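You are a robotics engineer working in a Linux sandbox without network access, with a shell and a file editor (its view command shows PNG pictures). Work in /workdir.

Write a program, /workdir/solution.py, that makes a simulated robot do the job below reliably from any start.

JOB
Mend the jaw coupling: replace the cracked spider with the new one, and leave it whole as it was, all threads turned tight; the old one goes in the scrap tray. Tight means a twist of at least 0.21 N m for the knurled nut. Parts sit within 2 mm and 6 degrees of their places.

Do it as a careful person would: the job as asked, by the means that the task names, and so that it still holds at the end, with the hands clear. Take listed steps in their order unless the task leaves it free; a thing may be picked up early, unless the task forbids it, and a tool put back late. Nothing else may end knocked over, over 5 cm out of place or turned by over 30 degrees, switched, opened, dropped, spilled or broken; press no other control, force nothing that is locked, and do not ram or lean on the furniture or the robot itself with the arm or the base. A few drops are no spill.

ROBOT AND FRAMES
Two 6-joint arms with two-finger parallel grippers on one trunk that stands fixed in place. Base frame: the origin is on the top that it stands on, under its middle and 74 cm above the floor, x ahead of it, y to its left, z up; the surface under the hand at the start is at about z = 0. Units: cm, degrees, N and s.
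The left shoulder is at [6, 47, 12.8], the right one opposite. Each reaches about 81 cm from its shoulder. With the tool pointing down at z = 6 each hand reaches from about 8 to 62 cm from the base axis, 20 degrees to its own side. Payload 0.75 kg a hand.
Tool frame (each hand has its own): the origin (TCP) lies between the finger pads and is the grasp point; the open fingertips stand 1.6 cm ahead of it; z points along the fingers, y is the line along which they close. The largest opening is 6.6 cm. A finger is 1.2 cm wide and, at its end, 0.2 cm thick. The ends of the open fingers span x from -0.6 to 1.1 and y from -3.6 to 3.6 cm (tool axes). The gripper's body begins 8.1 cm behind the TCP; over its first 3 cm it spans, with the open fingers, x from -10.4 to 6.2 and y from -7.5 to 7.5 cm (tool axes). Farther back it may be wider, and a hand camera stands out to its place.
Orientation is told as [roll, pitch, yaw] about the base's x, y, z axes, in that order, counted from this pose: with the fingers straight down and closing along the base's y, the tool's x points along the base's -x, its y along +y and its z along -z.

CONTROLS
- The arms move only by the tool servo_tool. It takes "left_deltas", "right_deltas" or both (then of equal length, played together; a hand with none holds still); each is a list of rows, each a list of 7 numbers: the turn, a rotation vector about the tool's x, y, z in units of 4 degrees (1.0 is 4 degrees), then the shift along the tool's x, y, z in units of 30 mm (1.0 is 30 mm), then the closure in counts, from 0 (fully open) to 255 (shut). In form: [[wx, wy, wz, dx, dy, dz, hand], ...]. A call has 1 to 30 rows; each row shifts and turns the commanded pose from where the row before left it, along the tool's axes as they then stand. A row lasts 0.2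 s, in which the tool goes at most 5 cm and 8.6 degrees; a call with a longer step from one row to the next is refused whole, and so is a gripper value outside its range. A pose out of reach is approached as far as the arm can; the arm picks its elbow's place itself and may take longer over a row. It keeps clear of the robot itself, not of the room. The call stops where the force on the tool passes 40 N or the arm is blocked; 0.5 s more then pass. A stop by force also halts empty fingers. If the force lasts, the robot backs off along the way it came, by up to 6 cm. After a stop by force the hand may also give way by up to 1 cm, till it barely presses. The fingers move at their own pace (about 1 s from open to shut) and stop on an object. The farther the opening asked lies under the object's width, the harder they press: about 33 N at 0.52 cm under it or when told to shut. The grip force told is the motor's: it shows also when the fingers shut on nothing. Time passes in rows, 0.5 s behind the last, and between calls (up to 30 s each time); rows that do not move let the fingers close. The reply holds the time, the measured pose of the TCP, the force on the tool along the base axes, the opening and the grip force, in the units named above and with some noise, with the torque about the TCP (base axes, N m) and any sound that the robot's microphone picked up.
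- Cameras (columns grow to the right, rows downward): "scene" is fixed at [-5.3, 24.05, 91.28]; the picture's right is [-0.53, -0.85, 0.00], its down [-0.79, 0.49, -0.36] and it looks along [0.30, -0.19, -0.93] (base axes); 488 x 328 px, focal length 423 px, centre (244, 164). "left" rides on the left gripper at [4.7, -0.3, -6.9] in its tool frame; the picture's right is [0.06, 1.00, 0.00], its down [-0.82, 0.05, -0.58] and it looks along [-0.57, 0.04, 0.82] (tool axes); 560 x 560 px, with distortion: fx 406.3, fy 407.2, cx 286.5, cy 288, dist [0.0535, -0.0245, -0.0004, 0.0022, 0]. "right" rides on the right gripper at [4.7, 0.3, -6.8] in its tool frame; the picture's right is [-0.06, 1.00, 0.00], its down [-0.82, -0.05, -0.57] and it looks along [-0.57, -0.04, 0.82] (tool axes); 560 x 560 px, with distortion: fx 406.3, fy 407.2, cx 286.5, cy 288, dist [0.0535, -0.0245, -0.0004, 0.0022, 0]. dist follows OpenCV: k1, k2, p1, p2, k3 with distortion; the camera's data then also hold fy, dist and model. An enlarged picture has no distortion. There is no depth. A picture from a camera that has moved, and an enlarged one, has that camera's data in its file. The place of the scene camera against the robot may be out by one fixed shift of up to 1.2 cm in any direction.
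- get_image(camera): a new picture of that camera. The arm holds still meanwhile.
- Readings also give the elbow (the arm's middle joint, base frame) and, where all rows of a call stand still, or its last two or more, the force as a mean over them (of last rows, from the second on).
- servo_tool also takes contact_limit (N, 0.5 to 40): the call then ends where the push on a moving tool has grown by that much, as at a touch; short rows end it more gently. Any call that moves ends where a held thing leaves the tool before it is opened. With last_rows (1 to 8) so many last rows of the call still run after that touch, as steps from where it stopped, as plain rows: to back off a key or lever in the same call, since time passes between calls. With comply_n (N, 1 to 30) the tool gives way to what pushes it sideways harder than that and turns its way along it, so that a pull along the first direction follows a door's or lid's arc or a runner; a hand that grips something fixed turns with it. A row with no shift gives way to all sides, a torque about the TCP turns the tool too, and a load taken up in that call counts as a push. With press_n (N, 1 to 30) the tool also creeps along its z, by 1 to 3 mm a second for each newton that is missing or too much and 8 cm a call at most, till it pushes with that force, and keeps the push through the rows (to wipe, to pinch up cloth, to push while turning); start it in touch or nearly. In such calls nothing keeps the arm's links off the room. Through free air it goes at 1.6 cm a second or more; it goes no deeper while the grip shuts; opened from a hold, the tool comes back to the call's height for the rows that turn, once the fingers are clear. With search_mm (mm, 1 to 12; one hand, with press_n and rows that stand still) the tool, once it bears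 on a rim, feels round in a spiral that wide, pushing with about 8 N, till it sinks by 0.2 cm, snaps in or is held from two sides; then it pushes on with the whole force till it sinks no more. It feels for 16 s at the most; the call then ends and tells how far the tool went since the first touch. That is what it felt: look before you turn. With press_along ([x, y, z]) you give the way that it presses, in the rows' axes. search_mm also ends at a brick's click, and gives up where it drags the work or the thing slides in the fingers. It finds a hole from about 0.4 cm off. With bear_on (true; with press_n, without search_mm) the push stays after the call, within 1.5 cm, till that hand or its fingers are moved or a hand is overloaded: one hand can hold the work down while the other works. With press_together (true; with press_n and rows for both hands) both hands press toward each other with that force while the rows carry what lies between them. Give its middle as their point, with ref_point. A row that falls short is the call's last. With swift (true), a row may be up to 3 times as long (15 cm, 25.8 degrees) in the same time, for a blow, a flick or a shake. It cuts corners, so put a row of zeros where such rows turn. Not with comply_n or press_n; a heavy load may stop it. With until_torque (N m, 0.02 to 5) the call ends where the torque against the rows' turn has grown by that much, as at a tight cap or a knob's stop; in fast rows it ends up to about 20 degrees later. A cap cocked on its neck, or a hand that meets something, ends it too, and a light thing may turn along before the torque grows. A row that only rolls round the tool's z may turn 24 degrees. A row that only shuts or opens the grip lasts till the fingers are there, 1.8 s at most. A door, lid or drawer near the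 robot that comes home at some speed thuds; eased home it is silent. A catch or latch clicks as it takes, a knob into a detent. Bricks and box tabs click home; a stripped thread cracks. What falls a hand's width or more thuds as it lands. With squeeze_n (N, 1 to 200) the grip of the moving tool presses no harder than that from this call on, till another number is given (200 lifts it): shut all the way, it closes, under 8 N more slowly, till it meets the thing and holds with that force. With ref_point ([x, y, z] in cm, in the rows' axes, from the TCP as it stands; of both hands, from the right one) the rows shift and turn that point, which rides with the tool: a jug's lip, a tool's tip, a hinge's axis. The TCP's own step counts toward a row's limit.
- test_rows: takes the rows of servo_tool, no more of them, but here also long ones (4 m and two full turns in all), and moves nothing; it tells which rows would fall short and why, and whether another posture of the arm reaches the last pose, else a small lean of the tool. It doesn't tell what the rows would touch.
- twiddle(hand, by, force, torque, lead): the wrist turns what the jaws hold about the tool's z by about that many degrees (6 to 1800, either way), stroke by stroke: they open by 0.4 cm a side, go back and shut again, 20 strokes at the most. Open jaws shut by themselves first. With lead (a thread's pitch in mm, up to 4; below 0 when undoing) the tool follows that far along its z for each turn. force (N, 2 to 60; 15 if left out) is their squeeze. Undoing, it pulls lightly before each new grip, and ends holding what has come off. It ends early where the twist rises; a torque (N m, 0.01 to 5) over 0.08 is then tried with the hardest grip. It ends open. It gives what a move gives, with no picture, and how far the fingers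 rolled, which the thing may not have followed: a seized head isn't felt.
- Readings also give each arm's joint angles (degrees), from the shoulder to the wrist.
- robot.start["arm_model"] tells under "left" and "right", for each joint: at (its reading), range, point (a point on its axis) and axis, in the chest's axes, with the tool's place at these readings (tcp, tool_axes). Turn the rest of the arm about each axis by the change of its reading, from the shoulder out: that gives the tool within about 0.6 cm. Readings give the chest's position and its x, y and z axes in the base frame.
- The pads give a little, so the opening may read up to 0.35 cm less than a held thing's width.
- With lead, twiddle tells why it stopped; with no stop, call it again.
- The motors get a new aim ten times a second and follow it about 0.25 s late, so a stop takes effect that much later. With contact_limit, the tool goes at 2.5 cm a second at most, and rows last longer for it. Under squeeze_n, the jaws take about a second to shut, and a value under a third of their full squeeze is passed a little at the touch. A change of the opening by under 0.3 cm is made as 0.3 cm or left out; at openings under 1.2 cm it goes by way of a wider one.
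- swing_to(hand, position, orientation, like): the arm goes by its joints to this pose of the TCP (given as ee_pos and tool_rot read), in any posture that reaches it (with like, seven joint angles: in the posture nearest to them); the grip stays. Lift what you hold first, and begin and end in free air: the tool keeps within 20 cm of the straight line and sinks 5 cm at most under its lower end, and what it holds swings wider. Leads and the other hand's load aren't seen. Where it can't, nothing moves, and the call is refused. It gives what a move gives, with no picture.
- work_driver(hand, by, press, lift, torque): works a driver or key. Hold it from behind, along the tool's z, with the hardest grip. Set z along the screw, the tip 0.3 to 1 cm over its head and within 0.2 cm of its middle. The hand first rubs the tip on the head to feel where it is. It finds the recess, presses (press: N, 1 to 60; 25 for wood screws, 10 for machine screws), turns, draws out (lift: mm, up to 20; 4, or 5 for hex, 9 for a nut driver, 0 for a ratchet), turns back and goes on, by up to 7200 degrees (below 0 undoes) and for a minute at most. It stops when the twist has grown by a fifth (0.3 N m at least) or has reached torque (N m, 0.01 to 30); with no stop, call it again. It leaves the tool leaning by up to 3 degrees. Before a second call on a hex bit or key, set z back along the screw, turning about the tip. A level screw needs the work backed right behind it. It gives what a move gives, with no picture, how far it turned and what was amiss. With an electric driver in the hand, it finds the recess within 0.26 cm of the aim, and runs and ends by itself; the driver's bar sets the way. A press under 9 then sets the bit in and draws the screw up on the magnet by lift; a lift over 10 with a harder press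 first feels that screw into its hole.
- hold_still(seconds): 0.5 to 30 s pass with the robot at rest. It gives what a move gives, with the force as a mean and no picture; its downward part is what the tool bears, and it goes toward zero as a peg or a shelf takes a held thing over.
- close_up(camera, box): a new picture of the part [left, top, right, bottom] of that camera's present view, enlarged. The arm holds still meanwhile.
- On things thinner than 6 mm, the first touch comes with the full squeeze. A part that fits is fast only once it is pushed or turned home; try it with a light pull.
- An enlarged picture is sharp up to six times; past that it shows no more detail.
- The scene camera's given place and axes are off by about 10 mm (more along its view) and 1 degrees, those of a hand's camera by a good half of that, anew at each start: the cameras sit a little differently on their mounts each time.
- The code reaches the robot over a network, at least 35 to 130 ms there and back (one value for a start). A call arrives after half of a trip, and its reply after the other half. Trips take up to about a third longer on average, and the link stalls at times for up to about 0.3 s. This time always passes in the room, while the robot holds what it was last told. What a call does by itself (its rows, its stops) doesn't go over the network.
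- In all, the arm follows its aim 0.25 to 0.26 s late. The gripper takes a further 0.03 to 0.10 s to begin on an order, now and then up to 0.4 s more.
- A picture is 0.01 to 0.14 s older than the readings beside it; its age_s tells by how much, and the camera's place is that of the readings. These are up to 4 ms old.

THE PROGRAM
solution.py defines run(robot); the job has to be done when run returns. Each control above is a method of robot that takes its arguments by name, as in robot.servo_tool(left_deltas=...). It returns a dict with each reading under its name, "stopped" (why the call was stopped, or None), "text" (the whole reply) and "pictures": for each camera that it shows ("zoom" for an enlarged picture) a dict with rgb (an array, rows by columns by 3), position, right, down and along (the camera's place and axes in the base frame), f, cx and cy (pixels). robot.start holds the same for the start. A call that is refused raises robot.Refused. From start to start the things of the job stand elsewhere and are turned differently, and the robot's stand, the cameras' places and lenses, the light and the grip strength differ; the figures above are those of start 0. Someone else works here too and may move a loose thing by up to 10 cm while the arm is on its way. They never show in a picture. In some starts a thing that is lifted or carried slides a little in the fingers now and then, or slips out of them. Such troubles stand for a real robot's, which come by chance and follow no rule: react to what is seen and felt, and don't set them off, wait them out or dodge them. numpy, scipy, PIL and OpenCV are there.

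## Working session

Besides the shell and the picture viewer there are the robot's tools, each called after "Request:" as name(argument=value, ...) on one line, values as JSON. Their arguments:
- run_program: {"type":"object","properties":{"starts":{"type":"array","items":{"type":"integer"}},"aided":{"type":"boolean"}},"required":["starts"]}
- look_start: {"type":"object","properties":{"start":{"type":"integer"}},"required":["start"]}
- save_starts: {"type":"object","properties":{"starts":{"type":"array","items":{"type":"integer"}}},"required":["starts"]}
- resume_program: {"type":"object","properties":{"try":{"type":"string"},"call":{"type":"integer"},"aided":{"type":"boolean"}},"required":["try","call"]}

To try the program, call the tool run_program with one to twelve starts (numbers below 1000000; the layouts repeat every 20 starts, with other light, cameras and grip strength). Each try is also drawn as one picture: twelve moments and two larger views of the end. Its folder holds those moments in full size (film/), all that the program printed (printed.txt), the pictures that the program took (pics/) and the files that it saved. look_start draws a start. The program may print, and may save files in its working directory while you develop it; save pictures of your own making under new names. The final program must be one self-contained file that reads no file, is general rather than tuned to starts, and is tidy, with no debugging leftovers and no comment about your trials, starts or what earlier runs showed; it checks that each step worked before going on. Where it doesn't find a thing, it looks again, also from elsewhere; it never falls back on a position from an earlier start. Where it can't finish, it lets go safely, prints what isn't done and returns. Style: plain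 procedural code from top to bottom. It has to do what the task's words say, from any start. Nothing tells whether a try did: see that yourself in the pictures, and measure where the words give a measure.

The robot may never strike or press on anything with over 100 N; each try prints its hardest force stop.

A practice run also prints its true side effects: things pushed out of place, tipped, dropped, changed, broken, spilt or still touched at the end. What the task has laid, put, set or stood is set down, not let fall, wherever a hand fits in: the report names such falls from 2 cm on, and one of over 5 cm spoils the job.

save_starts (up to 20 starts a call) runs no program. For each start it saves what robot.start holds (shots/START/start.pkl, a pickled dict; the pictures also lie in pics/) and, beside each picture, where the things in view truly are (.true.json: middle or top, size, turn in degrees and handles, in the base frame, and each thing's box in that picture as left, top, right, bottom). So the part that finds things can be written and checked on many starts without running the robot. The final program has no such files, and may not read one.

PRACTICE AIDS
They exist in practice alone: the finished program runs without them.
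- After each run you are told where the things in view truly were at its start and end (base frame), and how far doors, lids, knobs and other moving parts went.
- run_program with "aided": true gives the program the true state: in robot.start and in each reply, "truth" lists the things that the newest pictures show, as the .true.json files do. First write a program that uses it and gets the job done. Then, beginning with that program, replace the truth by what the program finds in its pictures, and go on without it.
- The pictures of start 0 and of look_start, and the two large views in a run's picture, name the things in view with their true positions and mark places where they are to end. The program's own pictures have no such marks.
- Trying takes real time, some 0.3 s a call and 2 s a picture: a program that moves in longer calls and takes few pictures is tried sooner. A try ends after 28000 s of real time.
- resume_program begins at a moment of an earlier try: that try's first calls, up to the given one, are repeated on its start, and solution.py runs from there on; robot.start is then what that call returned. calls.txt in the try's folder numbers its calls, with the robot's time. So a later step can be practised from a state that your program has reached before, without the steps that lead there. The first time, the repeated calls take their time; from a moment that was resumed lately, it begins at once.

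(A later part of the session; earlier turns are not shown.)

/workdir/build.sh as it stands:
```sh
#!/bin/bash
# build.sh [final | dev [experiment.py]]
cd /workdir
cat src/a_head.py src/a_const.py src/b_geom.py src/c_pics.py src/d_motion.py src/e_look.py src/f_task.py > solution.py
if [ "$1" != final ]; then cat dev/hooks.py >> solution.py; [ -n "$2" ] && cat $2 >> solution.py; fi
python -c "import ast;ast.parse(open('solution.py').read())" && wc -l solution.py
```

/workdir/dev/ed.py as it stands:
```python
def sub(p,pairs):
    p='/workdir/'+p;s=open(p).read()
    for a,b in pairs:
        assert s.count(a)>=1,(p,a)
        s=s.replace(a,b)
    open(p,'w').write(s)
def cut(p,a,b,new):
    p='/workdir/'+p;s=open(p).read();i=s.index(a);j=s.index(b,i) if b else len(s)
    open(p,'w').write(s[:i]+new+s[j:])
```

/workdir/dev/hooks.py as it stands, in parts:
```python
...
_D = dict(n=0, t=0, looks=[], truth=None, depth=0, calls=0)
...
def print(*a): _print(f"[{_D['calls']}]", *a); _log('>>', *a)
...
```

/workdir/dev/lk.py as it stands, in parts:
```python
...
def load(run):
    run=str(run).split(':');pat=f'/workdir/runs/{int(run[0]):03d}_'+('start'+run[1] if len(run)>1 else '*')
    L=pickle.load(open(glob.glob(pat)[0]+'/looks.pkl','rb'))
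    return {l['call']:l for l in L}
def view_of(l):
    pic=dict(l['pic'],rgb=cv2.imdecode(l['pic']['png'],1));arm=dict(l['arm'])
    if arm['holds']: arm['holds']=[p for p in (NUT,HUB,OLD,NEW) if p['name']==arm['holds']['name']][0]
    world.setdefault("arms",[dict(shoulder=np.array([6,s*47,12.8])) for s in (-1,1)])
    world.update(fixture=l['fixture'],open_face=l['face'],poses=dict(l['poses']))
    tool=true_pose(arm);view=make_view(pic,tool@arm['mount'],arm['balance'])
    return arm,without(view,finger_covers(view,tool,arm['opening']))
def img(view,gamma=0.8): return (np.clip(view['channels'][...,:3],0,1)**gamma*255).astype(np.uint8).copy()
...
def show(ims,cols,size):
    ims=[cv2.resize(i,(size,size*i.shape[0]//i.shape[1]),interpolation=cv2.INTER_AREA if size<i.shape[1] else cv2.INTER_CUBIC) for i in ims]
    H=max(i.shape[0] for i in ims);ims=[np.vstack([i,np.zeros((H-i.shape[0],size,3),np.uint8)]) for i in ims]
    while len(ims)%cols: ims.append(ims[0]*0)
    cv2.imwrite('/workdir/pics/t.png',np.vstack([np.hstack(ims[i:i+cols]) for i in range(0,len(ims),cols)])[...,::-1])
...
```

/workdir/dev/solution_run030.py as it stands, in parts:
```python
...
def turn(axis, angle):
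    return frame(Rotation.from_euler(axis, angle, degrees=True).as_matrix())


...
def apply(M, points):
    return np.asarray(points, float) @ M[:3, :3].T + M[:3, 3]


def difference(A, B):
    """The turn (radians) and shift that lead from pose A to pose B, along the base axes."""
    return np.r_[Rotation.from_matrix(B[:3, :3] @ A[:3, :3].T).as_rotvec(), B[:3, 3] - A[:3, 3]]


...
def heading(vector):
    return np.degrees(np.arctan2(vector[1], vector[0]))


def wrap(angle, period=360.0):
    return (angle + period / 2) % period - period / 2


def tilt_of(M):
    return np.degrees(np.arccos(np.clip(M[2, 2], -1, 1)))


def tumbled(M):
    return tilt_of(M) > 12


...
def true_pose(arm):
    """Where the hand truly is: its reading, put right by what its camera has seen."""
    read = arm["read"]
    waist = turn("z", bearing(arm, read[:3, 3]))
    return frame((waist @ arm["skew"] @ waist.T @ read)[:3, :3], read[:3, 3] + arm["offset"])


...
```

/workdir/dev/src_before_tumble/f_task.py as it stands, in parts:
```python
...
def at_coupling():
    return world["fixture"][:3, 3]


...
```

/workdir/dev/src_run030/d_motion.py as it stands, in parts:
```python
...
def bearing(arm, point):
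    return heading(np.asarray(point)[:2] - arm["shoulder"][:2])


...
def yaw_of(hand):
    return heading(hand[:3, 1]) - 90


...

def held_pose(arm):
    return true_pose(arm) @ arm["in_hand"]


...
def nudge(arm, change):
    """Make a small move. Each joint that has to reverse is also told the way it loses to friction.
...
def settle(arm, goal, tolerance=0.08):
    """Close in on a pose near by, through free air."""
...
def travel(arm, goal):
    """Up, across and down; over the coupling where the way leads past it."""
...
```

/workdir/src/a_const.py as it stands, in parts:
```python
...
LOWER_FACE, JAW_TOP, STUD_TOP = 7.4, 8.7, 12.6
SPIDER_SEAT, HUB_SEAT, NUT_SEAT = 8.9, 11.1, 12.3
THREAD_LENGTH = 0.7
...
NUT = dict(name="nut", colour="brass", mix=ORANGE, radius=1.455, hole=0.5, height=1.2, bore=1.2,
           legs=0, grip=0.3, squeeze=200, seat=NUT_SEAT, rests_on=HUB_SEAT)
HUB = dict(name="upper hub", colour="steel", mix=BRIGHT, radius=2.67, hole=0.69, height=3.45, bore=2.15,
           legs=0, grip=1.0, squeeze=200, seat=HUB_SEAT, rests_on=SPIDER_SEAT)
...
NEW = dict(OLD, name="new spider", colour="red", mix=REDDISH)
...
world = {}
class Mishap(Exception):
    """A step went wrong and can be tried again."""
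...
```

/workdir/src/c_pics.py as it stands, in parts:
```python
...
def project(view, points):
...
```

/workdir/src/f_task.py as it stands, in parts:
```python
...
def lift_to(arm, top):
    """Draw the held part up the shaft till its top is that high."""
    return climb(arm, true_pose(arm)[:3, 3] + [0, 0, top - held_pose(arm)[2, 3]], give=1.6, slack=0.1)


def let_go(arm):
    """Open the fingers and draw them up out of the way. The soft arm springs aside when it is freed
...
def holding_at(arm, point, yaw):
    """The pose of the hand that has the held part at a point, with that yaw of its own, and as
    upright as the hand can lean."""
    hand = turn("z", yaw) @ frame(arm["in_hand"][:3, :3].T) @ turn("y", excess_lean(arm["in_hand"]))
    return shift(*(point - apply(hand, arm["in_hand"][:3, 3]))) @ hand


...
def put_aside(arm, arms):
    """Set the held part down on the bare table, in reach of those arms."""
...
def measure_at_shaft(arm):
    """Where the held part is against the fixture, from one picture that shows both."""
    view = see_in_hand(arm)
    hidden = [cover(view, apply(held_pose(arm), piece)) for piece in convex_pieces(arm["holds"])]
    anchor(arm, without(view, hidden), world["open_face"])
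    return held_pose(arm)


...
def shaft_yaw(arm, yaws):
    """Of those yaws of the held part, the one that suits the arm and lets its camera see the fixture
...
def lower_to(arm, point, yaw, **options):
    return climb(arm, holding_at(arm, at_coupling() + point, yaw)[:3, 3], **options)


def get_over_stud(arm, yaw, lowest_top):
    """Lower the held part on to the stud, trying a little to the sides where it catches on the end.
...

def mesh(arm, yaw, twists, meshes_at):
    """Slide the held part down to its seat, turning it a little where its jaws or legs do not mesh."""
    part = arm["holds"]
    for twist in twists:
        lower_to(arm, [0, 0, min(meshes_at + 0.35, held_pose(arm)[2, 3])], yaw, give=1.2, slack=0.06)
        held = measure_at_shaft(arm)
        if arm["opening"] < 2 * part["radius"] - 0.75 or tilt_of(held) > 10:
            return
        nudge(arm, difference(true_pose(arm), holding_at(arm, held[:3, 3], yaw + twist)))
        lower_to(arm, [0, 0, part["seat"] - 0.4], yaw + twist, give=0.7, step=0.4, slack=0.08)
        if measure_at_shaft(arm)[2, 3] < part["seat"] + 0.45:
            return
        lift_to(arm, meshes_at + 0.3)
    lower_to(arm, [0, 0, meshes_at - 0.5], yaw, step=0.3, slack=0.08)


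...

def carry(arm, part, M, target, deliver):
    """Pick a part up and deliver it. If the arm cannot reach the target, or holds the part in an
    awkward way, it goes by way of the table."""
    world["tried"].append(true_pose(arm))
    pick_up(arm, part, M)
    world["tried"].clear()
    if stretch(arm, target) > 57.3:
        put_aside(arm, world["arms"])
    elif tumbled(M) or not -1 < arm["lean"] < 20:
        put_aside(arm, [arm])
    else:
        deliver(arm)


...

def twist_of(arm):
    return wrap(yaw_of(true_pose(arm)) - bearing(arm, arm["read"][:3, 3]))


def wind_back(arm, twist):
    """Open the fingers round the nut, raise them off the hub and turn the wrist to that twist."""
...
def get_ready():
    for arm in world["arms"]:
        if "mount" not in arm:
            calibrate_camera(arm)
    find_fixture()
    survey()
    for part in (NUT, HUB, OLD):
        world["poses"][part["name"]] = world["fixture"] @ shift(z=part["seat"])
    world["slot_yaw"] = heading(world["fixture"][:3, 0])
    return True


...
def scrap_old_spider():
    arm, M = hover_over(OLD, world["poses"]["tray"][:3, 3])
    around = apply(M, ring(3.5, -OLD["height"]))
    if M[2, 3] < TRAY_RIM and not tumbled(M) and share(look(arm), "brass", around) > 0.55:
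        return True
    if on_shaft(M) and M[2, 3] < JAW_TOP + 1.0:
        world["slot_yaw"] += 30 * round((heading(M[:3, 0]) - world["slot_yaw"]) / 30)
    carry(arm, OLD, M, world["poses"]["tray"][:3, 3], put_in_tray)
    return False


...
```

Request:
run_program(starts=[84,85,86,87,88,89,90,91,92,93,94,95], aided=true)

```text
start 84: the program ran to its end; ended at 917 s after 696 calls; force stops 0; side effects: none; picture: runs/033_start84/film.png
truly, at the start (base frame, cm): new spider middle [22.8, -13.6, 0.8], turned 95.0 degrees; upper coupling hub middle [19.0, 0.0, 9.4], turned -90.0 degrees; knurled nut middle [19.0, 0.0, 11.7], turned -90.0 degrees; cracked spider middle [19.0, 0.0, 8.2], turned -90.0 degrees; scrap top [23.3, 24.4, 0.4], turned -62.0 degrees; leaflet middle [47.6, -3.9, 13.3], turned -82.0 degrees; scrap tray middle [23.3, 24.4, 1.5], turned -62.0 degrees
truly, at the end (base frame, cm): new spider middle [19.0, -0.1, 8.2], turned 91.0 degrees; upper coupling hub middle [19.0, 0.0, 9.4], turned -88.0 degrees; knurled nut middle [19.0, 0.0, 11.7], turned -94.0 degrees; cracked spider middle [23.3, 24.9, 1.2], turned 28.0 degrees; scrap top [23.0, 24.8, 0.4], turned -62.0 degrees; scrap tray middle [23.0, 24.8, 1.5], turned -62.0 degrees
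[139] Trying again: the nut slipped out of the fingers.
[456] Trying again: the nut slipped out of the fingers.
[636] The coupling is mended. The nut took a twist of 0.33 N m.
[692] CHECK [[-90.0], (0.21, [-91.0]), (0.26, [-92.0]), (0.32, [-94.0])]

start 85: the program ran to its end; ended at 903 s after 715 calls; force stops 0; side effects: none; picture: runs/033_start85/film.png
truly, at the start (base frame, cm): new spider middle [46.4, -29.9, 0.8], turned -101.0 degrees; upper coupling hub middle [34.0, -5.0, 9.4], turned -90.0 degrees; knurled nut middle [34.0, -5.0, 11.7], turned -90.0 degrees; cracked spider middle [34.0, -5.0, 8.2], turned -90.0 degrees; scrap top [25.8, 18.9, 0.4], turned -107.0 degrees; scrap tray middle [25.8, 18.9, 1.5], turned -107.0 degrees; leaflet middle [57.9, 4.9, 13.3], turned -71.0 degrees
truly, at the end (base frame, cm): new spider middle [34.0, -5.1, 8.2], turned -90.0 degrees; upper coupling hub middle [34.0, -5.0, 9.4], turned -90.0 degrees; knurled nut middle [34.0, -5.0, 11.7], turned 108.0 degrees; cracked spider middle [25.1, 19.9, 1.2], turned -19.0 degrees; scrap top [25.8, 19.5, 0.4], turned -107.0 degrees; scrap tray middle [25.8, 19.5, 1.5], turned -107.0 degrees
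[133] Trying again: the nut slipped out of the fingers.
[660] The coupling is mended. The nut took a twist of 0.34 N m.
[711] CHECK [[109.0], (0.21, [108.0]), (0.26, [108.0]), (0.32, [108.0])]

start 86: the program ran to its end; ended at 836 s after 619 calls; force stops 0; side effects: none; picture: runs/033_start86/film.png
truly, at the start (base frame, cm): new spider middle [15.5, -22.0, 0.8], turned 64.0 degrees; upper coupling hub middle [29.0, -10.0, 9.4], turned -90.0 degrees; knurled nut middle [29.0, -10.0, 11.7], turned -90.0 degrees; cracked spider middle [29.0, -10.0, 8.2], turned -90.0 degrees; scrap top [27.8, 8.1, 0.4], turned -68.0 degrees; leaflet middle [55.4, -2.2, 13.3], turned -105.0 degrees
truly, at the end (base frame, cm): new spider middle [29.0, -10.1, 8.2], turned 30.0 degrees; upper coupling hub middle [29.0, -10.0, 9.4], turned -90.0 degrees; knurled nut middle [29.0, -10.0, 11.7], turned 120.0 degrees; cracked spider middle [27.9, 7.5, 1.2], turned -76.0 degrees; scrap top [27.8, 8.1, 0.4], turned -68.0 degrees; scrap tray middle [27.8, 8.1, 1.5], turned -68.0 degrees
[130] Trying again: the nut slipped out of the fingers.
[362] Trying again: the upper hub is no longer where it was.
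[571] The coupling is mended. The nut took a twist of 0.36 N m.
[615] CHECK [[122.0], (0.21, [121.0]), (0.26, [120.0]), (0.32, [120.0])]

start 87: the program ran to its end; ended at 906 s after 753 calls; force stops 0; side effects: none; picture: runs/033_start87/film.png
truly, at the start (base frame, cm): new spider middle [26.0, -16.6, 0.8], turned -153.0 degrees; upper coupling hub middle [34.0, -5.0, 9.4], turned -90.0 degrees; knurled nut middle [34.0, -5.0, 11.7], turned -90.0 degrees; cracked spider middle [34.0, -5.0, 8.2], turned -90.0 degrees; scrap top [24.4, 17.9, 0.4], turned -74.0 degrees; scrap tray middle [24.4, 17.9, 1.5], turned -74.0 degrees; leaflet middle [59.5, -7.9, 13.3], turned -81.0 degrees
truly, at the end (base frame, cm): new spider middle [33.9, -5.1, 8.2], turned -150.0 degrees; upper coupling hub middle [34.0, -5.0, 9.4], turned -90.0 degrees; knurled nut middle [34.0, -5.0, 11.7], turned 102.0 degrees; cracked spider middle [24.1, 19.0, 1.2], turned 36.0 degrees; scrap top [24.2, 17.6, 0.4], turned -74.0 degrees; scrap tray middle [24.2, 17.6, 1.5], turned -74.0 degrees
[150] Trying again: the nut does not come off.
[694] The coupling is mended. The nut took a twist of 0.42 N m.
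[749] CHECK [[104.0], (0.21, [104.0]), (0.26, [104.0]), (0.32, [102.0])]

start 88: the program ran to its end; ended at 874 s after 705 calls; force stops 0; side effects: none; picture: runs/033_start88/film.png
truly, at the start (base frame, cm): new spider middle [34.7, -14.5, 0.8], turned -58.0 degrees; upper coupling hub middle [34.0, 0.0, 9.4], turned -90.0 degrees; knurled nut middle [34.0, 0.0, 11.7], turned -90.0 degrees; cracked spider middle [34.0, 0.0, 8.2], turned -90.0 degrees; scrap top [35.4, 27.8, 0.4], turned -88.0 degrees; scrap tray middle [35.4, 27.8, 1.5], turned -88.0 degrees; leaflet middle [62.5, 11.2, 13.3], turned -87.0 degrees
truly, at the end (base frame, cm): new spider middle [34.0, -0.1, 8.2], turned -30.0 degrees; upper coupling hub middle [34.0, 0.0, 9.4], turned -90.0 degrees; knurled nut middle [34.0, 0.0, 11.7], turned 77.0 degrees; cracked spider middle [35.7, 27.3, 1.2], turned -20.0 degrees; scrap top [35.3, 27.8, 0.4], turned -88.0 degrees; scrap tray middle [35.3, 27.8, 1.5], turned -88.0 degrees
[142] Trying again: the nut does not come off.
[647] The coupling is mended. The nut took a twist of 0.40 N m.
[701] CHECK [[79.0], (0.21, [79.0]), (0.26, [79.0]), (0.32, [77.0])]

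start 89: the program ran to its end; ended at 1182 s after 986 calls; force stops 0; side effects: none; picture: runs/033_start89/film.png
truly, at the start (base frame, cm): new spider middle [18.2, -28.1, 0.8], turned 122.0 degrees; upper coupling hub middle [24.0, -5.0, 9.4], turned -90.0 degrees; knurled nut middle [24.0, -5.0, 11.7], turned -90.0 degrees; cracked spider middle [24.0, -5.0, 8.2], turned -90.0 degrees; scrap top [19.0, 18.8, 0.4], turned -98.0 degrees; leaflet middle [48.1, -16.1, 13.3], turned -96.0 degrees; scrap tray middle [19.0, 18.8, 1.5], turned -98.0 degrees
truly, at the end (base frame, cm): upper coupling hub middle [24.0, -5.0, 9.4], turned 30.0 degrees; knurled nut middle [24.0, -5.0, 11.7], turned 162.0 degrees; cracked spider middle [19.3, 18.9, 1.2], turned -31.0 degrees; scrap top [18.8, 18.5, 0.4], turned -98.0 degrees; scrap tray middle [18.8, 18.5, 1.5], turned -98.0 degrees; leaflet middle [48.1, -16.1, 13.3], turned -96.0 degrees
[379] Trying again: the upper hub slipped out of the fingers.
[558] Trying again: the upper hub slipped out of the fingers.
[762] Trying again: the upper hub slipped out of the fingers.
[930] The coupling is mended. The nut took a twist of 0.45 N m.
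[982] CHECK [[163.0], (0.21, [162.0]), (0.26, [162.0]), (0.32, [162.0])]

start 90: the program ran to its end; ended at 897 s after 703 calls; force stops 0; side effects: none; picture: runs/033_start90/film.png
truly, at the start (base frame, cm): new spider middle [17.0, -14.8, 0.8], turned 110.0 degrees; upper coupling hub middle [24.0, 5.0, 9.4], turned -90.0 degrees; knurled nut middle [24.0, 5.0, 11.7], turned -90.0 degrees; cracked spider middle [24.0, 5.0, 8.2], turned -90.0 degrees; scrap tray middle [21.7, 22.9, 1.5], turned -86.0 degrees; leaflet middle [48.2, 6.7, 13.3], turned -101.0 degrees
truly, at the end (base frame, cm): new spider middle [24.1, 5.0, 8.2], turned 89.0 degrees; upper coupling hub middle [24.0, 5.0, 9.4], turned -90.0 degrees; knurled nut middle [24.0, 5.0, 11.7], turned 144.0 degrees; cracked spider middle [21.2, 23.7, 1.2], turned -2.0 degrees; scrap top [21.6, 22.7, 0.4], turned -86.0 degrees; scrap tray middle [21.6, 22.7, 1.5], turned -86.0 degrees
[648] The coupling is mended. The nut took a twist of 0.36 N m.
[699] CHECK [[146.0], (0.21, [145.0]), (0.26, [144.0]), (0.32, [144.0])]

start 91: the program ran to its end; ended at 891 s after 728 calls; force stops 0; side effects: none; picture: runs/033_start91/film.png
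truly, at the start (base frame, cm): new spider middle [23.1, -21.0, 0.8], turned 109.0 degrees; upper coupling hub middle [34.0, -10.0, 9.4], turned -90.0 degrees; knurled nut middle [34.0, -10.0, 11.7], turned -90.0 degrees; cracked spider middle [34.0, -10.0, 8.2], turned -90.0 degrees; scrap top [23.6, 5.3, 0.4], turned -86.0 degrees; leaflet middle [60.0, -20.1, 13.3], turned -84.0 degrees; scrap tray middle [23.6, 5.3, 1.5], turned -86.0 degrees
truly, at the end (base frame, cm): upper coupling hub middle [34.0, -10.0, 9.4], turned -91.0 degrees; knurled nut middle [34.0, -10.0, 11.7], turned 171.0 degrees; cracked spider middle [23.1, 4.7, 1.2], turned -88.0 degrees; scrap top [23.6, 5.3, 0.4], turned -86.0 degrees; scrap tray middle [23.6, 5.3, 1.5], turned -86.0 degrees; leaflet middle [60.0, -20.1, 13.3], turned -84.0 degrees
[135] Trying again: the nut slipped out of the fingers.
[175] Trying again: the nut slipped out of the fingers.
[670] The coupling is mended. The nut took a twist of 0.33 N m.
[724] CHECK [[175.0], (0.21, [174.0]), (0.26, [173.0]), (0.32, [171.0])]

start 92: the program ran to its end; ended at 871 s after 669 calls; force stops 0; side effects: none; picture: runs/033_start92/film.png
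truly, at the start (base frame, cm): new spider middle [39.6, -23.2, 0.8], turned -87.0 degrees; upper coupling hub middle [29.0, -5.0, 9.4], turned -90.0 degrees; knurled nut middle [29.0, -5.0, 11.7], turned -90.0 degrees; cracked spider middle [29.0, -5.0, 8.2], turned -90.0 degrees; scrap top [28.2, 21.2, 0.4], turned -117.0 degrees; scrap tray middle [28.2, 21.2, 1.5], turned -117.0 degrees; leaflet middle [51.3, 4.8, 13.3], turned -89.0 degrees
truly, at the end (base frame, cm): upper coupling hub middle [29.0, -5.0, 9.4], turned -90.0 degrees; knurled nut middle [29.0, -5.0, 11.7], turned -176.0 degrees; cracked spider middle [27.4, 22.1, 1.2], turned -13.0 degrees; scrap top [28.2, 21.7, 0.4], turned -118.0 degrees; scrap tray middle [28.2, 21.7, 1.5], turned -118.0 degrees
[132] Trying again: the nut slipped out of the fingers.
[616] The coupling is mended. The nut took a twist of 0.39 N m.
[665] CHECK [[-174.0], (0.21, [-176.0]), (0.26, [-176.0]), (0.32, [-176.0])]

start 93: the program ran to its end; ended at 925 s after 715 calls; force stops 0; side effects: none; picture: runs/033_start93/film.png
truly, at the start (base frame, cm): new spider middle [37.6, -21.3, 0.8], turned -178.0 degrees; upper coupling hub middle [29.0, -10.0, 9.4], turned -90.0 degrees; knurled nut middle [29.0, -10.0, 11.7], turned -90.0 degrees; cracked spider middle [29.0, -10.0, 8.2], turned -90.0 degrees; scrap top [31.8, 11.8, 0.4], turned -76.0 degrees; scrap tray middle [31.8, 11.8, 1.5], turned -76.0 degrees; leaflet middle [55.0, -6.7, 13.3], turned -96.0 degrees
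truly, at the end (base frame, cm): new spider middle [29.0, -10.1, 8.2], turned 150.0 degrees; upper coupling hub middle [29.0, -10.0, 9.4], turned -92.0 degrees; knurled nut middle [29.0, -10.0, 11.7], turned 155.0 degrees; cracked spider middle [31.4, 11.8, 1.2], turned 6.0 degrees; scrap top [31.9, 11.7, 0.4], turned -76.0 degrees; scrap tray middle [31.9, 11.7, 1.5], turned -76.0 degrees
[436] Trying again: the upper hub is no longer where it was.
[661] The coupling is mended. The nut took a twist of 0.47 N m.
[711] CHECK [[157.0], (0.21, [155.0]), (0.26, [155.0]), (0.32, [155.0])]

start 94: the program ran to its end; ended at 912 s after 704 calls; force stops 0; side effects: none; picture: runs/033_start94/film.png
truly, at the start (base frame, cm): new spider middle [34.0, -18.9, 0.8], turned -19.0 degrees; upper coupling hub middle [29.0, 0.0, 9.4], turned -90.0 degrees; knurled nut middle [29.0, 0.0, 11.7], turned -90.0 degrees; cracked spider middle [29.0, 0.0, 8.2], turned -90.0 degrees; scrap top [33.9, 21.1, 0.4], turned -112.0 degrees; scrap tray middle [33.9, 21.1, 1.5], turned -112.0 degrees; leaflet middle [52.8, -13.6, 13.3], turned -82.0 degrees
truly, at the end (base frame, cm): new spider middle [28.9, 0.0, 8.2], turned -90.0 degrees; upper coupling hub middle [29.0, 0.0, 9.4], turned -90.0 degrees; knurled nut middle [29.0, 0.0, 11.7], turned 134.0 degrees; cracked spider middle [33.4, 21.4, 1.2], turned -48.0 degrees; scrap top [34.0, 21.4, 0.4], turned -112.0 degrees; scrap tray middle [34.0, 21.4, 1.5], turned -112.0 degrees; leaflet middle [52.8, -13.6, 13.3], turned -82.0 degrees
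[653] The coupling is mended. The nut took a twist of 0.41 N m.
[700] CHECK [[134.0], (0.21, [134.0]), (0.26, [134.0]), (0.32, [134.0])]

start 95: the program ran to its end; ended at 811 s after 653 calls; force stops 0; side effects: none; picture: runs/033_start95/film.png
truly, at the start (base frame, cm): new spider middle [33.3, -20.7, 0.8], turned 167.0 degrees; upper coupling hub middle [34.0, -5.0, 9.4], turned -90.0 degrees; knurled nut middle [34.0, -5.0, 11.7], turned -90.0 degrees; cracked spider middle [34.0, -5.0, 8.2], turned -90.0 degrees; scrap top [27.2, 22.7, 0.4], turned -89.0 degrees; scrap tray middle [27.2, 22.7, 1.5], turned -89.0 degrees; leaflet middle [64.6, 0.4, 13.3], turned -98.0 degrees
truly, at the end (base frame, cm): upper coupling hub middle [34.0, -5.0, 9.4], turned -90.0 degrees; knurled nut middle [34.0, -5.0, 11.7], turned 86.0 degrees; cracked spider middle [26.6, 24.0, 1.2], turned 57.0 degrees; scrap top [27.1, 23.5, 0.4], turned -89.0 degrees; scrap tray middle [27.1, 23.5, 1.5], turned -89.0 degrees
[599] The coupling is mended. The nut took a twist of 0.39 N m.
[649] CHECK [[88.0], (0.21, [86.0]), (0.26, [86.0]), (0.32, [86.0])]
```

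```bash
cd /workdir; grep -A200 "run_down CKPT" runs/033_start84/log.txt | grep "see_part\|feel_twist\|roll\|twiddle" | sed 's/see_part -> nut.*TRUE/T/; s/feel_twist -> /f/; s/ op .*//' | awk '{$1="";$2=""; printf "%s;", $0}' | cut -c1-2500; echo; grep "twiddle" runs/033_start84/log.txt | cut -c1-400; echo; grep -n "slipped" runs/033_start89/log.txt
```

```text
  T [19.0, 0.0, 12.4] -98.0 0;  roll -> -300 q6 148.8;  T [19.0, 0.0, 12.3] -38.0 0;  roll -> -300 q6 149.1;  T [19.0, 0.0, 12.2] 22.0 0;  roll -> -300 q6 148.0;  T [19.0, 0.0, 12.1] 83.0 0;  roll -> -300 q6 148.4;  T [19.0, 0.0, 12.0] 143.0 0;  roll -> -300 q6 149.0;  T [19.0, 0.0, 11.9] -157.0 0;  roll -> -300 q6 148.9;  T [19.0, 0.0, 11.8] -96.0 0;  roll -> -300 q6 148.5;  T [19.0, 0.0, 11.7] -35.0 0;  roll -> -300 q6 -96.9;  f0.04;  f0.01;  f0.04;  f-0.00;  T [19.0, 0.0, 11.7] -87.0 0;  f0.15;  f0.25;  f0.25;  f0.24;  f0.26;  f0.32;  f0.30;  f0.30;  f0.34;  f0.36;  T [19.0, 0.0, 11.7] -90.0 0;  see_part -> cracked spider q 0.82/103 [23.44 24.79 2.19] yaw 121.1 tilt 0.8 TRUE [23.3, 24.9, 1.2] 28.0 0;  T [19.0, 0.0, 11.7] -90.0 0;  T [19.0, 0.0, 11.7] -90.0 0;  !! twiddle the twist at the wrist rose to the torque asked for ['fingers rolled: 5.0', 'strokes: 2', 'stopped: the twist at the wrist rose to the torque asked for'];  T [19.0, 0.0, 11.7] -91.0 0;  !! twiddle the twist at the wrist rose to the torque asked for ['fingers rolled: 0.0', 'strokes: 2', 'stopped: the twist at the wrist rose to the torque asked for'];  T [19.0, 0.0, 11.7] -92.0 0;  !! twiddle the twist at the wrist rose to the torque asked for ['fingers rolled: 15.0', 'strokes: 2', 'stopped: the twist at the wrist rose to the torque asked for'];

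[654 826s] !! twiddle the twist at the wrist rose to the torque asked for ['fingers rolled: 5.0', 'strokes: 2', 'stopped: the twist at the wrist rose to the torque asked for']
[670 853s] !! twiddle the twist at the wrist rose to the torque asked for ['fingers rolled: 0.0', 'strokes: 2', 'stopped: the twist at the wrist rose to the torque asked for']
[688 905s] !! twiddle the twist at the wrist rose to the torque asked for ['fingers rolled: 15.0', 'strokes: 2', 'stopped: the twist at the wrist rose to the torque asked for']

218:[379 464s] >> Trying again: the upper hub slipped out of the fingers.
347:[558 642s] >> Trying again: the upper hub slipped out of the fingers.
499:[762 837s] >> Trying again: the upper hub slipped out of the fingers.
```

```bash
cd /workdir; awk -F'[][ ]' '$2>=366 && $2<=800' runs/033_start89/log.txt | grep -v "settle\|fit_fixture\|CKPT\|climb\|see_in_hand\|measure_at\|hold_still" | cut -c1-150 | head -80
```

```text
[367 450s]   see_part -> upper hub q 0.89/1 [ 16.89 -18.48   3.59] yaw 0.1 tilt 0.2 TRUE [17.1, -18.8, 1.7] -91.0 0
[374 455s]   see_part -> upper hub q 0.79/1 [ 16.93 -18.52   3.52] yaw 0.1 tilt 0.6 TRUE [17.1, -18.8, 1.7] -91.0 0
[377 460s]  pick_up -> opening 5.24
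[378 461s]   !! servo_tool stopped in row 5 (right hand): the held thing left the tool; the commanded pose is now the measured one ['stopped in row 5 
[379 464s] >> Trying again: the upper hub slipped out of the fingers.
[379 464s] let_go 
[380 466s]  hover_over upper hub
[382 467s]   see_part -> upper hub q 0.50/68 None TRUE [15.4, -24.5, 2.5] -139.0 54
[388 477s]   match_shape -> [ 14.07 -25.08   3.58] yaw -66.2 tilt 53.1 toward -138 q 1.04 floor 0.0
[388 477s]   see_part -> upper hub q 0.78/108 [ 14.07 -25.08   3.58] yaw -66.2 tilt 53.1 TRUE [15.4, -24.5, 2.5] -139.0 54
[390 482s]   see_part -> upper hub q 0.73/37 [ 14.15 -24.99   3.59] yaw -66.5 tilt 53.2 TRUE [15.4, -24.5, 2.5] -139.0 54
[390 482s]  hover_over -> right yaw 43 lean -0
[390 482s]  pick_up upper hub
[394 486s]   see_part -> upper hub q 0.61/37 [ 14.21 -25.03   3.57] yaw -65.8 tilt 53.4 TRUE [15.4, -24.5, 2.5] -139.0 54
[404 497s]  pick_up -> opening 5.26
[404 497s]  free_spot -> [ 17. -18.   0.]
[404 497s]  set_down [ 17. -18.   0.]
[418 515s]   let_go [ 17.14 -18.     3.68] yaw 62.2 tilt 11.4 lean -42
[424 521s] let_go 
[426 523s]  hover_over upper hub
[429 529s]   see_part -> upper hub q 0.82/1 [ 16.94 -18.     3.57] yaw 62.2 tilt 1.5 TRUE [17.1, -18.3, 1.7] 0.0 0
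[429 529s]  hover_over -> right yaw 69 lean -0
[429 529s]  pick_up upper hub
[431 531s]   see_part -> upper hub q 0.93/1 [ 16.95 -18.01   3.61] yaw 62.2 tilt 0.5 TRUE [17.1, -18.3, 1.7] 0.0 0
[436 535s]   see_part -> upper hub q 0.79/1 [ 16.95 -17.99   3.56] yaw 62.2 tilt 0.6 TRUE [17.1, -18.3, 1.7] 0.0 0
[439 540s]  pick_up -> opening 5.24
[557 640s]   !! servo_tool stopped in row 6 (right hand): the held thing left the tool; the commanded pose is now the measured one ['stopped in row 6 
[558 642s] >> Trying again: the upper hub slipped out of the fingers.
[558 642s] let_go 
[560 645s]  hover_over upper hub
[565 656s]   see_part -> upper hub q 0.41/40 None TRUE [24.0, -5.0, 10.6] 18.0 0
[570 668s]   see_part -> upper hub q 0.92/1 [23.73 -4.66 12.45] yaw 24.5 tilt 0.8 TRUE [24.0, -5.0, 10.6] 18.0 0
[570 668s]  hover_over -> right yaw 67 lean -0
[570 668s]  pick_up upper hub
[573 670s]   see_part -> upper hub q 0.93/1 [23.75 -4.66 12.45] yaw 24.5 tilt 0.7 TRUE [24.0, -5.0, 10.6] 18.0 0
[582 677s]   see_part -> upper hub q 0.73/14 [23.75 -4.65 12.42] yaw 24.5 tilt 0.4 TRUE [24.0, -5.0, 10.6] 18.0 0
[592 687s]  pick_up -> opening 5.28
[761 835s]   !! servo_tool stopped in row 3 (right hand): the held thing left the tool; the commanded pose is now the measured one ['stopped in row 3 
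[762 837s] >> Trying again: the upper hub slipped out of the fingers.
[762 837s] let_go 
[764 840s]  hover_over upper hub
[768 847s]   match_shape -> [25.05 -6.25 12.39] yaw 81.9 tilt 1.1 toward -115 q 0.52 floor 8.9
[768 847s]   see_part -> upper hub q 0.79/108 None TRUE [24.0, -5.0, 9.4] 30.0 0
[772 854s]   see_part -> upper hub q 0.93/1 [23.74 -4.69 11.2 ] yaw -12.7 tilt 0.8 TRUE [24.0, -5.0, 9.4] 30.0 0
[772 854s]  hover_over -> right yaw 67 lean -0
[772 854s] hover_over nut
[775 857s]  see_part -> nut q 0.88/1 [ 24.73 -19.43   1.17] yaw -46.2 tilt 1.6 TRUE [24.9, -19.8, 0.6] 109.0 0
[775 857s] hover_over -> right yaw 25 lean -0
[775 857s] pick_up nut
[777 860s]  see_part -> nut q 0.75/1 [ 24.77 -19.43   1.19] yaw -46.2 tilt 2.9 TRUE [24.9, -19.8, 0.6] 109.0 0
[784 866s]  see_part -> nut q 0.73/62 [ 24.76 -19.43   1.26] yaw -46.2 tilt 2.2 TRUE [24.9, -19.8, 0.6] 109.0 0
[787 870s] pick_up -> opening 2.84
```

```bash
cd /workdir; awk -F'[][ ]' '$2>=439 && $2<=762' runs/033_start89/log.txt | grep "see_in_hand" | sed 's/.* op \([0-9.]*\) .* at \[\(.*\)\] yaw \(.*\) tilt \(.*\) TRUE \[.*, .*, \(.*\)\] \(.*\) \(.*\)/op\1 y\3 t\4 | z\5 y\6 t\7/' | awk '{printf "%s;  ", $0; if (NR%4==0) print ""}'
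```

```text
op5.24 y1.3 t1.1 | z16.3 y-61.0 t1;  op5.24 y0.7 t0.3 | z13.4 y-62.0 t1;  op5.24 y1.0 t0.2 | z11.8 y-61.0 t1;  op5.24 y0.8 t0.5 | z11.1 y-62.0 t1;  
op5.24 y1.1 t0.6 | z10.6 y-61.0 t0;  op5.24 y1.1 t0.8 | z10.9 y-61.0 t0;  op5.24 y-3.9 t0.8 | z10.6 y-66.0 t0;  op5.24 y-4.0 t1.0 | z10.9 y-66.0 t0;  
op5.24 y5.6 t0.9 | z10.6 y-56.0 t0;  op5.24 y5.7 t1.0 | z10.8 y-56.0 t0;  op5.24 y-9.2 t0.6 | z10.6 y-71.0 t0;  op5.24 y-9.2 t1.0 | z11.0 y-71.0 t0;  
op5.24 y11.2 t2.2 | z10.7 y-50.0 t1;  op5.24 y11.4 t2.8 | z10.8 y-50.0 t1;  op5.24 y-14.2 t1.3 | z10.7 y-75.0 t1;  op5.26 y-14.2 t1.4 | z11.0 y-75.0 t1;  
op5.24 y16.7 t6.8 | z11.0 y-44.0 t5;  op5.24 y16.7 t7.8 | z11.0 y-43.0 t5;  op5.26 y-19.1 t2.5 | z10.7 y-77.0 t2;  op5.28 y-19.1 t6.4 | z10.8 y-77.0 t3;  
op5.28 y1.8 t1.8 | z16.5 y-5.0 t2;  op5.28 y0.6 t0.2 | z13.5 y-6.0 t0;  op5.28 y0.5 t0.3 | z12.0 y-6.0 t0;  op5.28 y0.6 t0.2 | z10.8 y-6.0 t0;  
op5.28 y0.9 t0.4 | z10.6 y-5.0 t0;  op5.26 y0.9 t0.4 | z10.9 y-5.0 t0;  op5.26 y-3.9 t0.3 | z10.6 y-9.0 t0;  op5.24 y-3.9 t0.2 | z10.8 y-9.0 t0;  
op5.24 y5.9 t0.4 | z10.6 y1.0 t0;  op5.24 y6.0 t0.6 | z10.9 y1.0 t0;  op5.24 y-9.3 t0.0 | z10.6 y-14.0 t0;  op5.24 y-9.3 t0.4 | z10.9 y-13.0 t1;  
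op5.24 y10.8 t0.6 | z10.6 y7.0 t0;  op5.24 y11.0 t0.6 | z10.9 y8.0 t0;  op5.24 y-13.8 t0.7 | z10.7 y-17.0 t1;  op5.24 y-13.8 t1.2 | z10.8 y-16.0 t1;  
op5.24 y15.9 t3.2 | z10.8 y14.0 t4;  op5.24 y15.9 t3.3 | z10.8 y14.0 t4;  op5.26 y-18.5 t1.5 | z10.7 y-19.0 t1;  op5.26 y-18.2 t2.3 | z10.8 y-17.0 t1;  
op5.24 y21.4 t5.3 | z10.7 y22.0 t4;  op5.24 y21.5 t6.4 | z10.8 y21.0 t5;  op5.12 y-24.3 t3.1 | z10.7 y-18.0 t4;  op5.04 y-24.1 t3.3 | z10.8 y-15.0 t5;  
op4.76 y26.8 t4.1 | z10.3 y35.0 t3;  op4.74 y27.1 t5.3 | z11.0 y35.0 t4;  op4.72 y-29.0 t4.0 | z10.7 y-21.0 t4;  op4.68 y-27.6 t4.6 | z10.8 y-17.0 t5;  
```

```bash
cd /workdir; cat > /tmp/a.py <<'EOF'
exec(open('/workdir/dev/lk.py').read().split("if __name__")[0])
ims=[]
for rs in ('33:89','33:84','33:86','33:93'):
    L=load(rs);n=0
    for c,l in L.items():
        if l.get('part')=='upper hub' and l['result'] is not None and l['result'][2,3]<4.5 and not tumbled(l['result']):
            arm,v=view_of(l);M=l['result']
            if true_pose(arm)[2,3]<8: continue
            uv=project(v,apply(M,[0,0,-1.5]))[0].astype(int);im=img(v,0.6)
            im=cv2.copyMakeBorder(im,110,110,110,110,0)[uv[1]:uv[1]+220,uv[0]:uv[0]+220];ims.append(im);n+=1
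            if n==2:break
show(ims,4,300)
EOF
python /tmp/a.py
```

```text
(no output)
```

View /workdir/pics/t.png

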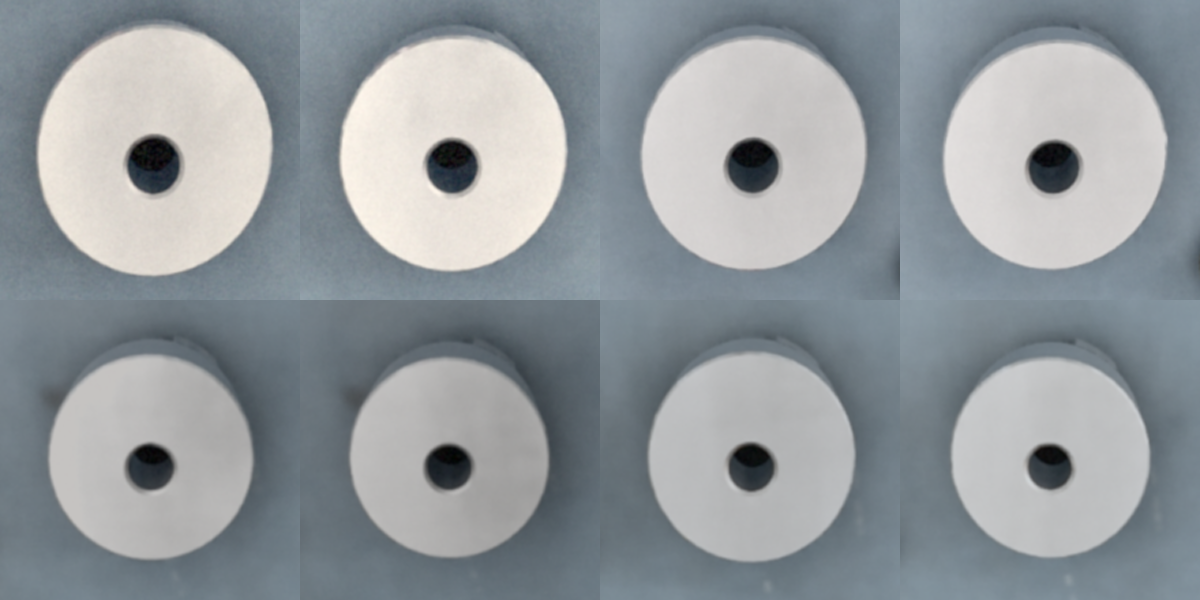

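```bash
cd /workdir; python - <<'EOF'
exec(open('dev/ed.py').read())
cut('src/f_task.py','def mesh(','def carry(','''def mesh(arm, yaw, meshes_at):
    """Slide the held hub or spider down to its seat. Where its jaws or legs do not mesh it is turned
    a little, first to and fro, then on and on; a later try goes on from there."""
    part = arm["holds"]
    for step in (0, -4, 8, -12, 16, -20, 24) + (4,) * 23:
        lower_to(arm, [0, 0, min(meshes_at + 0.5, held_pose(arm)[2, 3])], yaw, give=1.2, slack=0.06)
        held = measure_at_shaft(arm)
        if arm["opening"] < 2 * part["radius"] - 0.75 or tilt_of(held) > 10 or twist_of(arm) > 150:
            return
        yaw += step
        world["seat_yaws"][part["name"]] = yaw
        nudge(arm, difference(true_pose(arm), holding_at(arm, held[:3, 3], yaw)))
        lower_to(arm, [0, 0, part["seat"] - 0.4], yaw, give=0.7, step=0.4, slack=0.08)
        if measure_at_shaft(arm)[2, 3] < part["seat"] + 0.45:
            return
        lift_to(arm, meshes_at + 0.45)


def put_on_shaft(arm):
    part = arm["holds"]
    period, meshes_at = {NUT["name"]: (10, NUT_SEAT + THREAD_LENGTH),
                         HUB["name"]: (120, SPIDER_SEAT + HUB["height"]),
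                         NEW["name"]: (60, JAW_TOP + NEW["height"])}[part["name"]]
    yaw = shaft_yaw(arm, world["seat_yaws"][part["name"]] + np.arange(0, 360, period))
    clear = STUD_TOP + part["height"] + 0.8
    travel(arm, holding_at(arm, at_coupling() + [0, 0, clear + 0.7], yaw))
    measure_at_shaft(arm)
    settle(arm, holding_at(arm, at_coupling() + [0, 0, clear], yaw), 0.15)
    if not get_over_stud(arm, yaw, meshes_at):
        lift_to(arm, clear + 1.0)
        put_aside(arm, [arm])
        raise Mishap(f"the {part['name']} does not go over the stud")
    if part is not NUT:
        mesh(arm, yaw, meshes_at)
    if held_pose(arm)[2, 3] > meshes_at - 0.3:
        lower_to(arm, [0, 0, meshes_at - 0.5], yaw, step=0.3, slack=0.08)
    let_go(arm)


''')
sub('src/f_task.py',[
('''    world["slot_yaw"] = heading(world["fixture"][:3, 0])
''','''    world["seat_yaws"] = {part["name"]: heading(world["fixture"][:3, 0]) for part in (NUT, HUB, NEW)}
'''),
('''        world["slot_yaw"] += 30 * round((heading(M[:3, 0]) - world["slot_yaw"]) / 30)
''','''        yaw = heading(M[:3, 0])
        world["seat_yaws"][NEW["name"]] = yaw - wrap(yaw - heading(world["fixture"][:3, 0]), 30)
'''),
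('''def twist_of(arm):
    return wrap(yaw_of(true_pose(arm)) - bearing(arm, arm["read"][:3, 3]))


''',''),
])
sub('src/d_motion.py',[('''def held_pose(arm):''','''def twist_of(arm):
    return wrap(yaw_of(true_pose(arm)) - bearing(arm, arm["read"][:3, 3]))


def held_pose(arm):''')])
EOF
cat > dev/xyaw.py <<'EOF'
_put_on1 = put_on
def put_on(part):
    if part is HUB and 'spun' not in _D:
        import random
        _D['spun'] = random.Random(int(world['robot'].start['left_ee_pos'][0] * 1000)).uniform(-60, 60)
        world['poses']['upper hub'] = world['poses']['upper hub'] @ turn('z', _D['spun']); print('SPUN', round(_D['spun']))
    return _put_on1(part)
EOF
grep -n "measure_at_shaft\|climb ->" runs/033_start94/log.txt | grep -A3 "op 2.8" | tail -8 | cut -c1-170; ./build.sh dev dev/xyaw.py
```

```text
287:[483 533s]  measure_at_shaft -> [ 0.12 -0.05 14.21] yaw 0.4 tilt 0.6 op 2.86
291:[490 538s]  measure_at_shaft -> [ 0.22  0.05 14.19] yaw 0.3 tilt 0.2 op 2.86
295:[492 539s]  measure_at_shaft -> [ 0.03 -0.04 14.24] yaw 0.4 tilt 0.2 op 2.86
296:[495 542s]  climb -> True n=3 to [29.18  0.57 13.74] at [29.17  0.53 13.82] part [29.14  0.63 13.08] yaw 0.5 tilt 0.3
299:[496 542s]  measure_at_shaft -> [ 0.04 -0.03 13.11] yaw 0.4 tilt 0.9 op 2.86
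300:[499 545s]  climb -> False n=3 to [29.2   0.54 13.2 ] at [29.17  0.54 13.82] part [29.13  0.66 13.12] yaw 0.2 tilt 0.9
303:[505 551s]   climb -> True n=2 to [29.17  0.54 15.82] at [29.28  0.39 16.11]
313:[518 564s]  climb -> True n=3 to [29.16  0.67 13.77] at [29.09  0.77 13.68]
1801 solution.py
```

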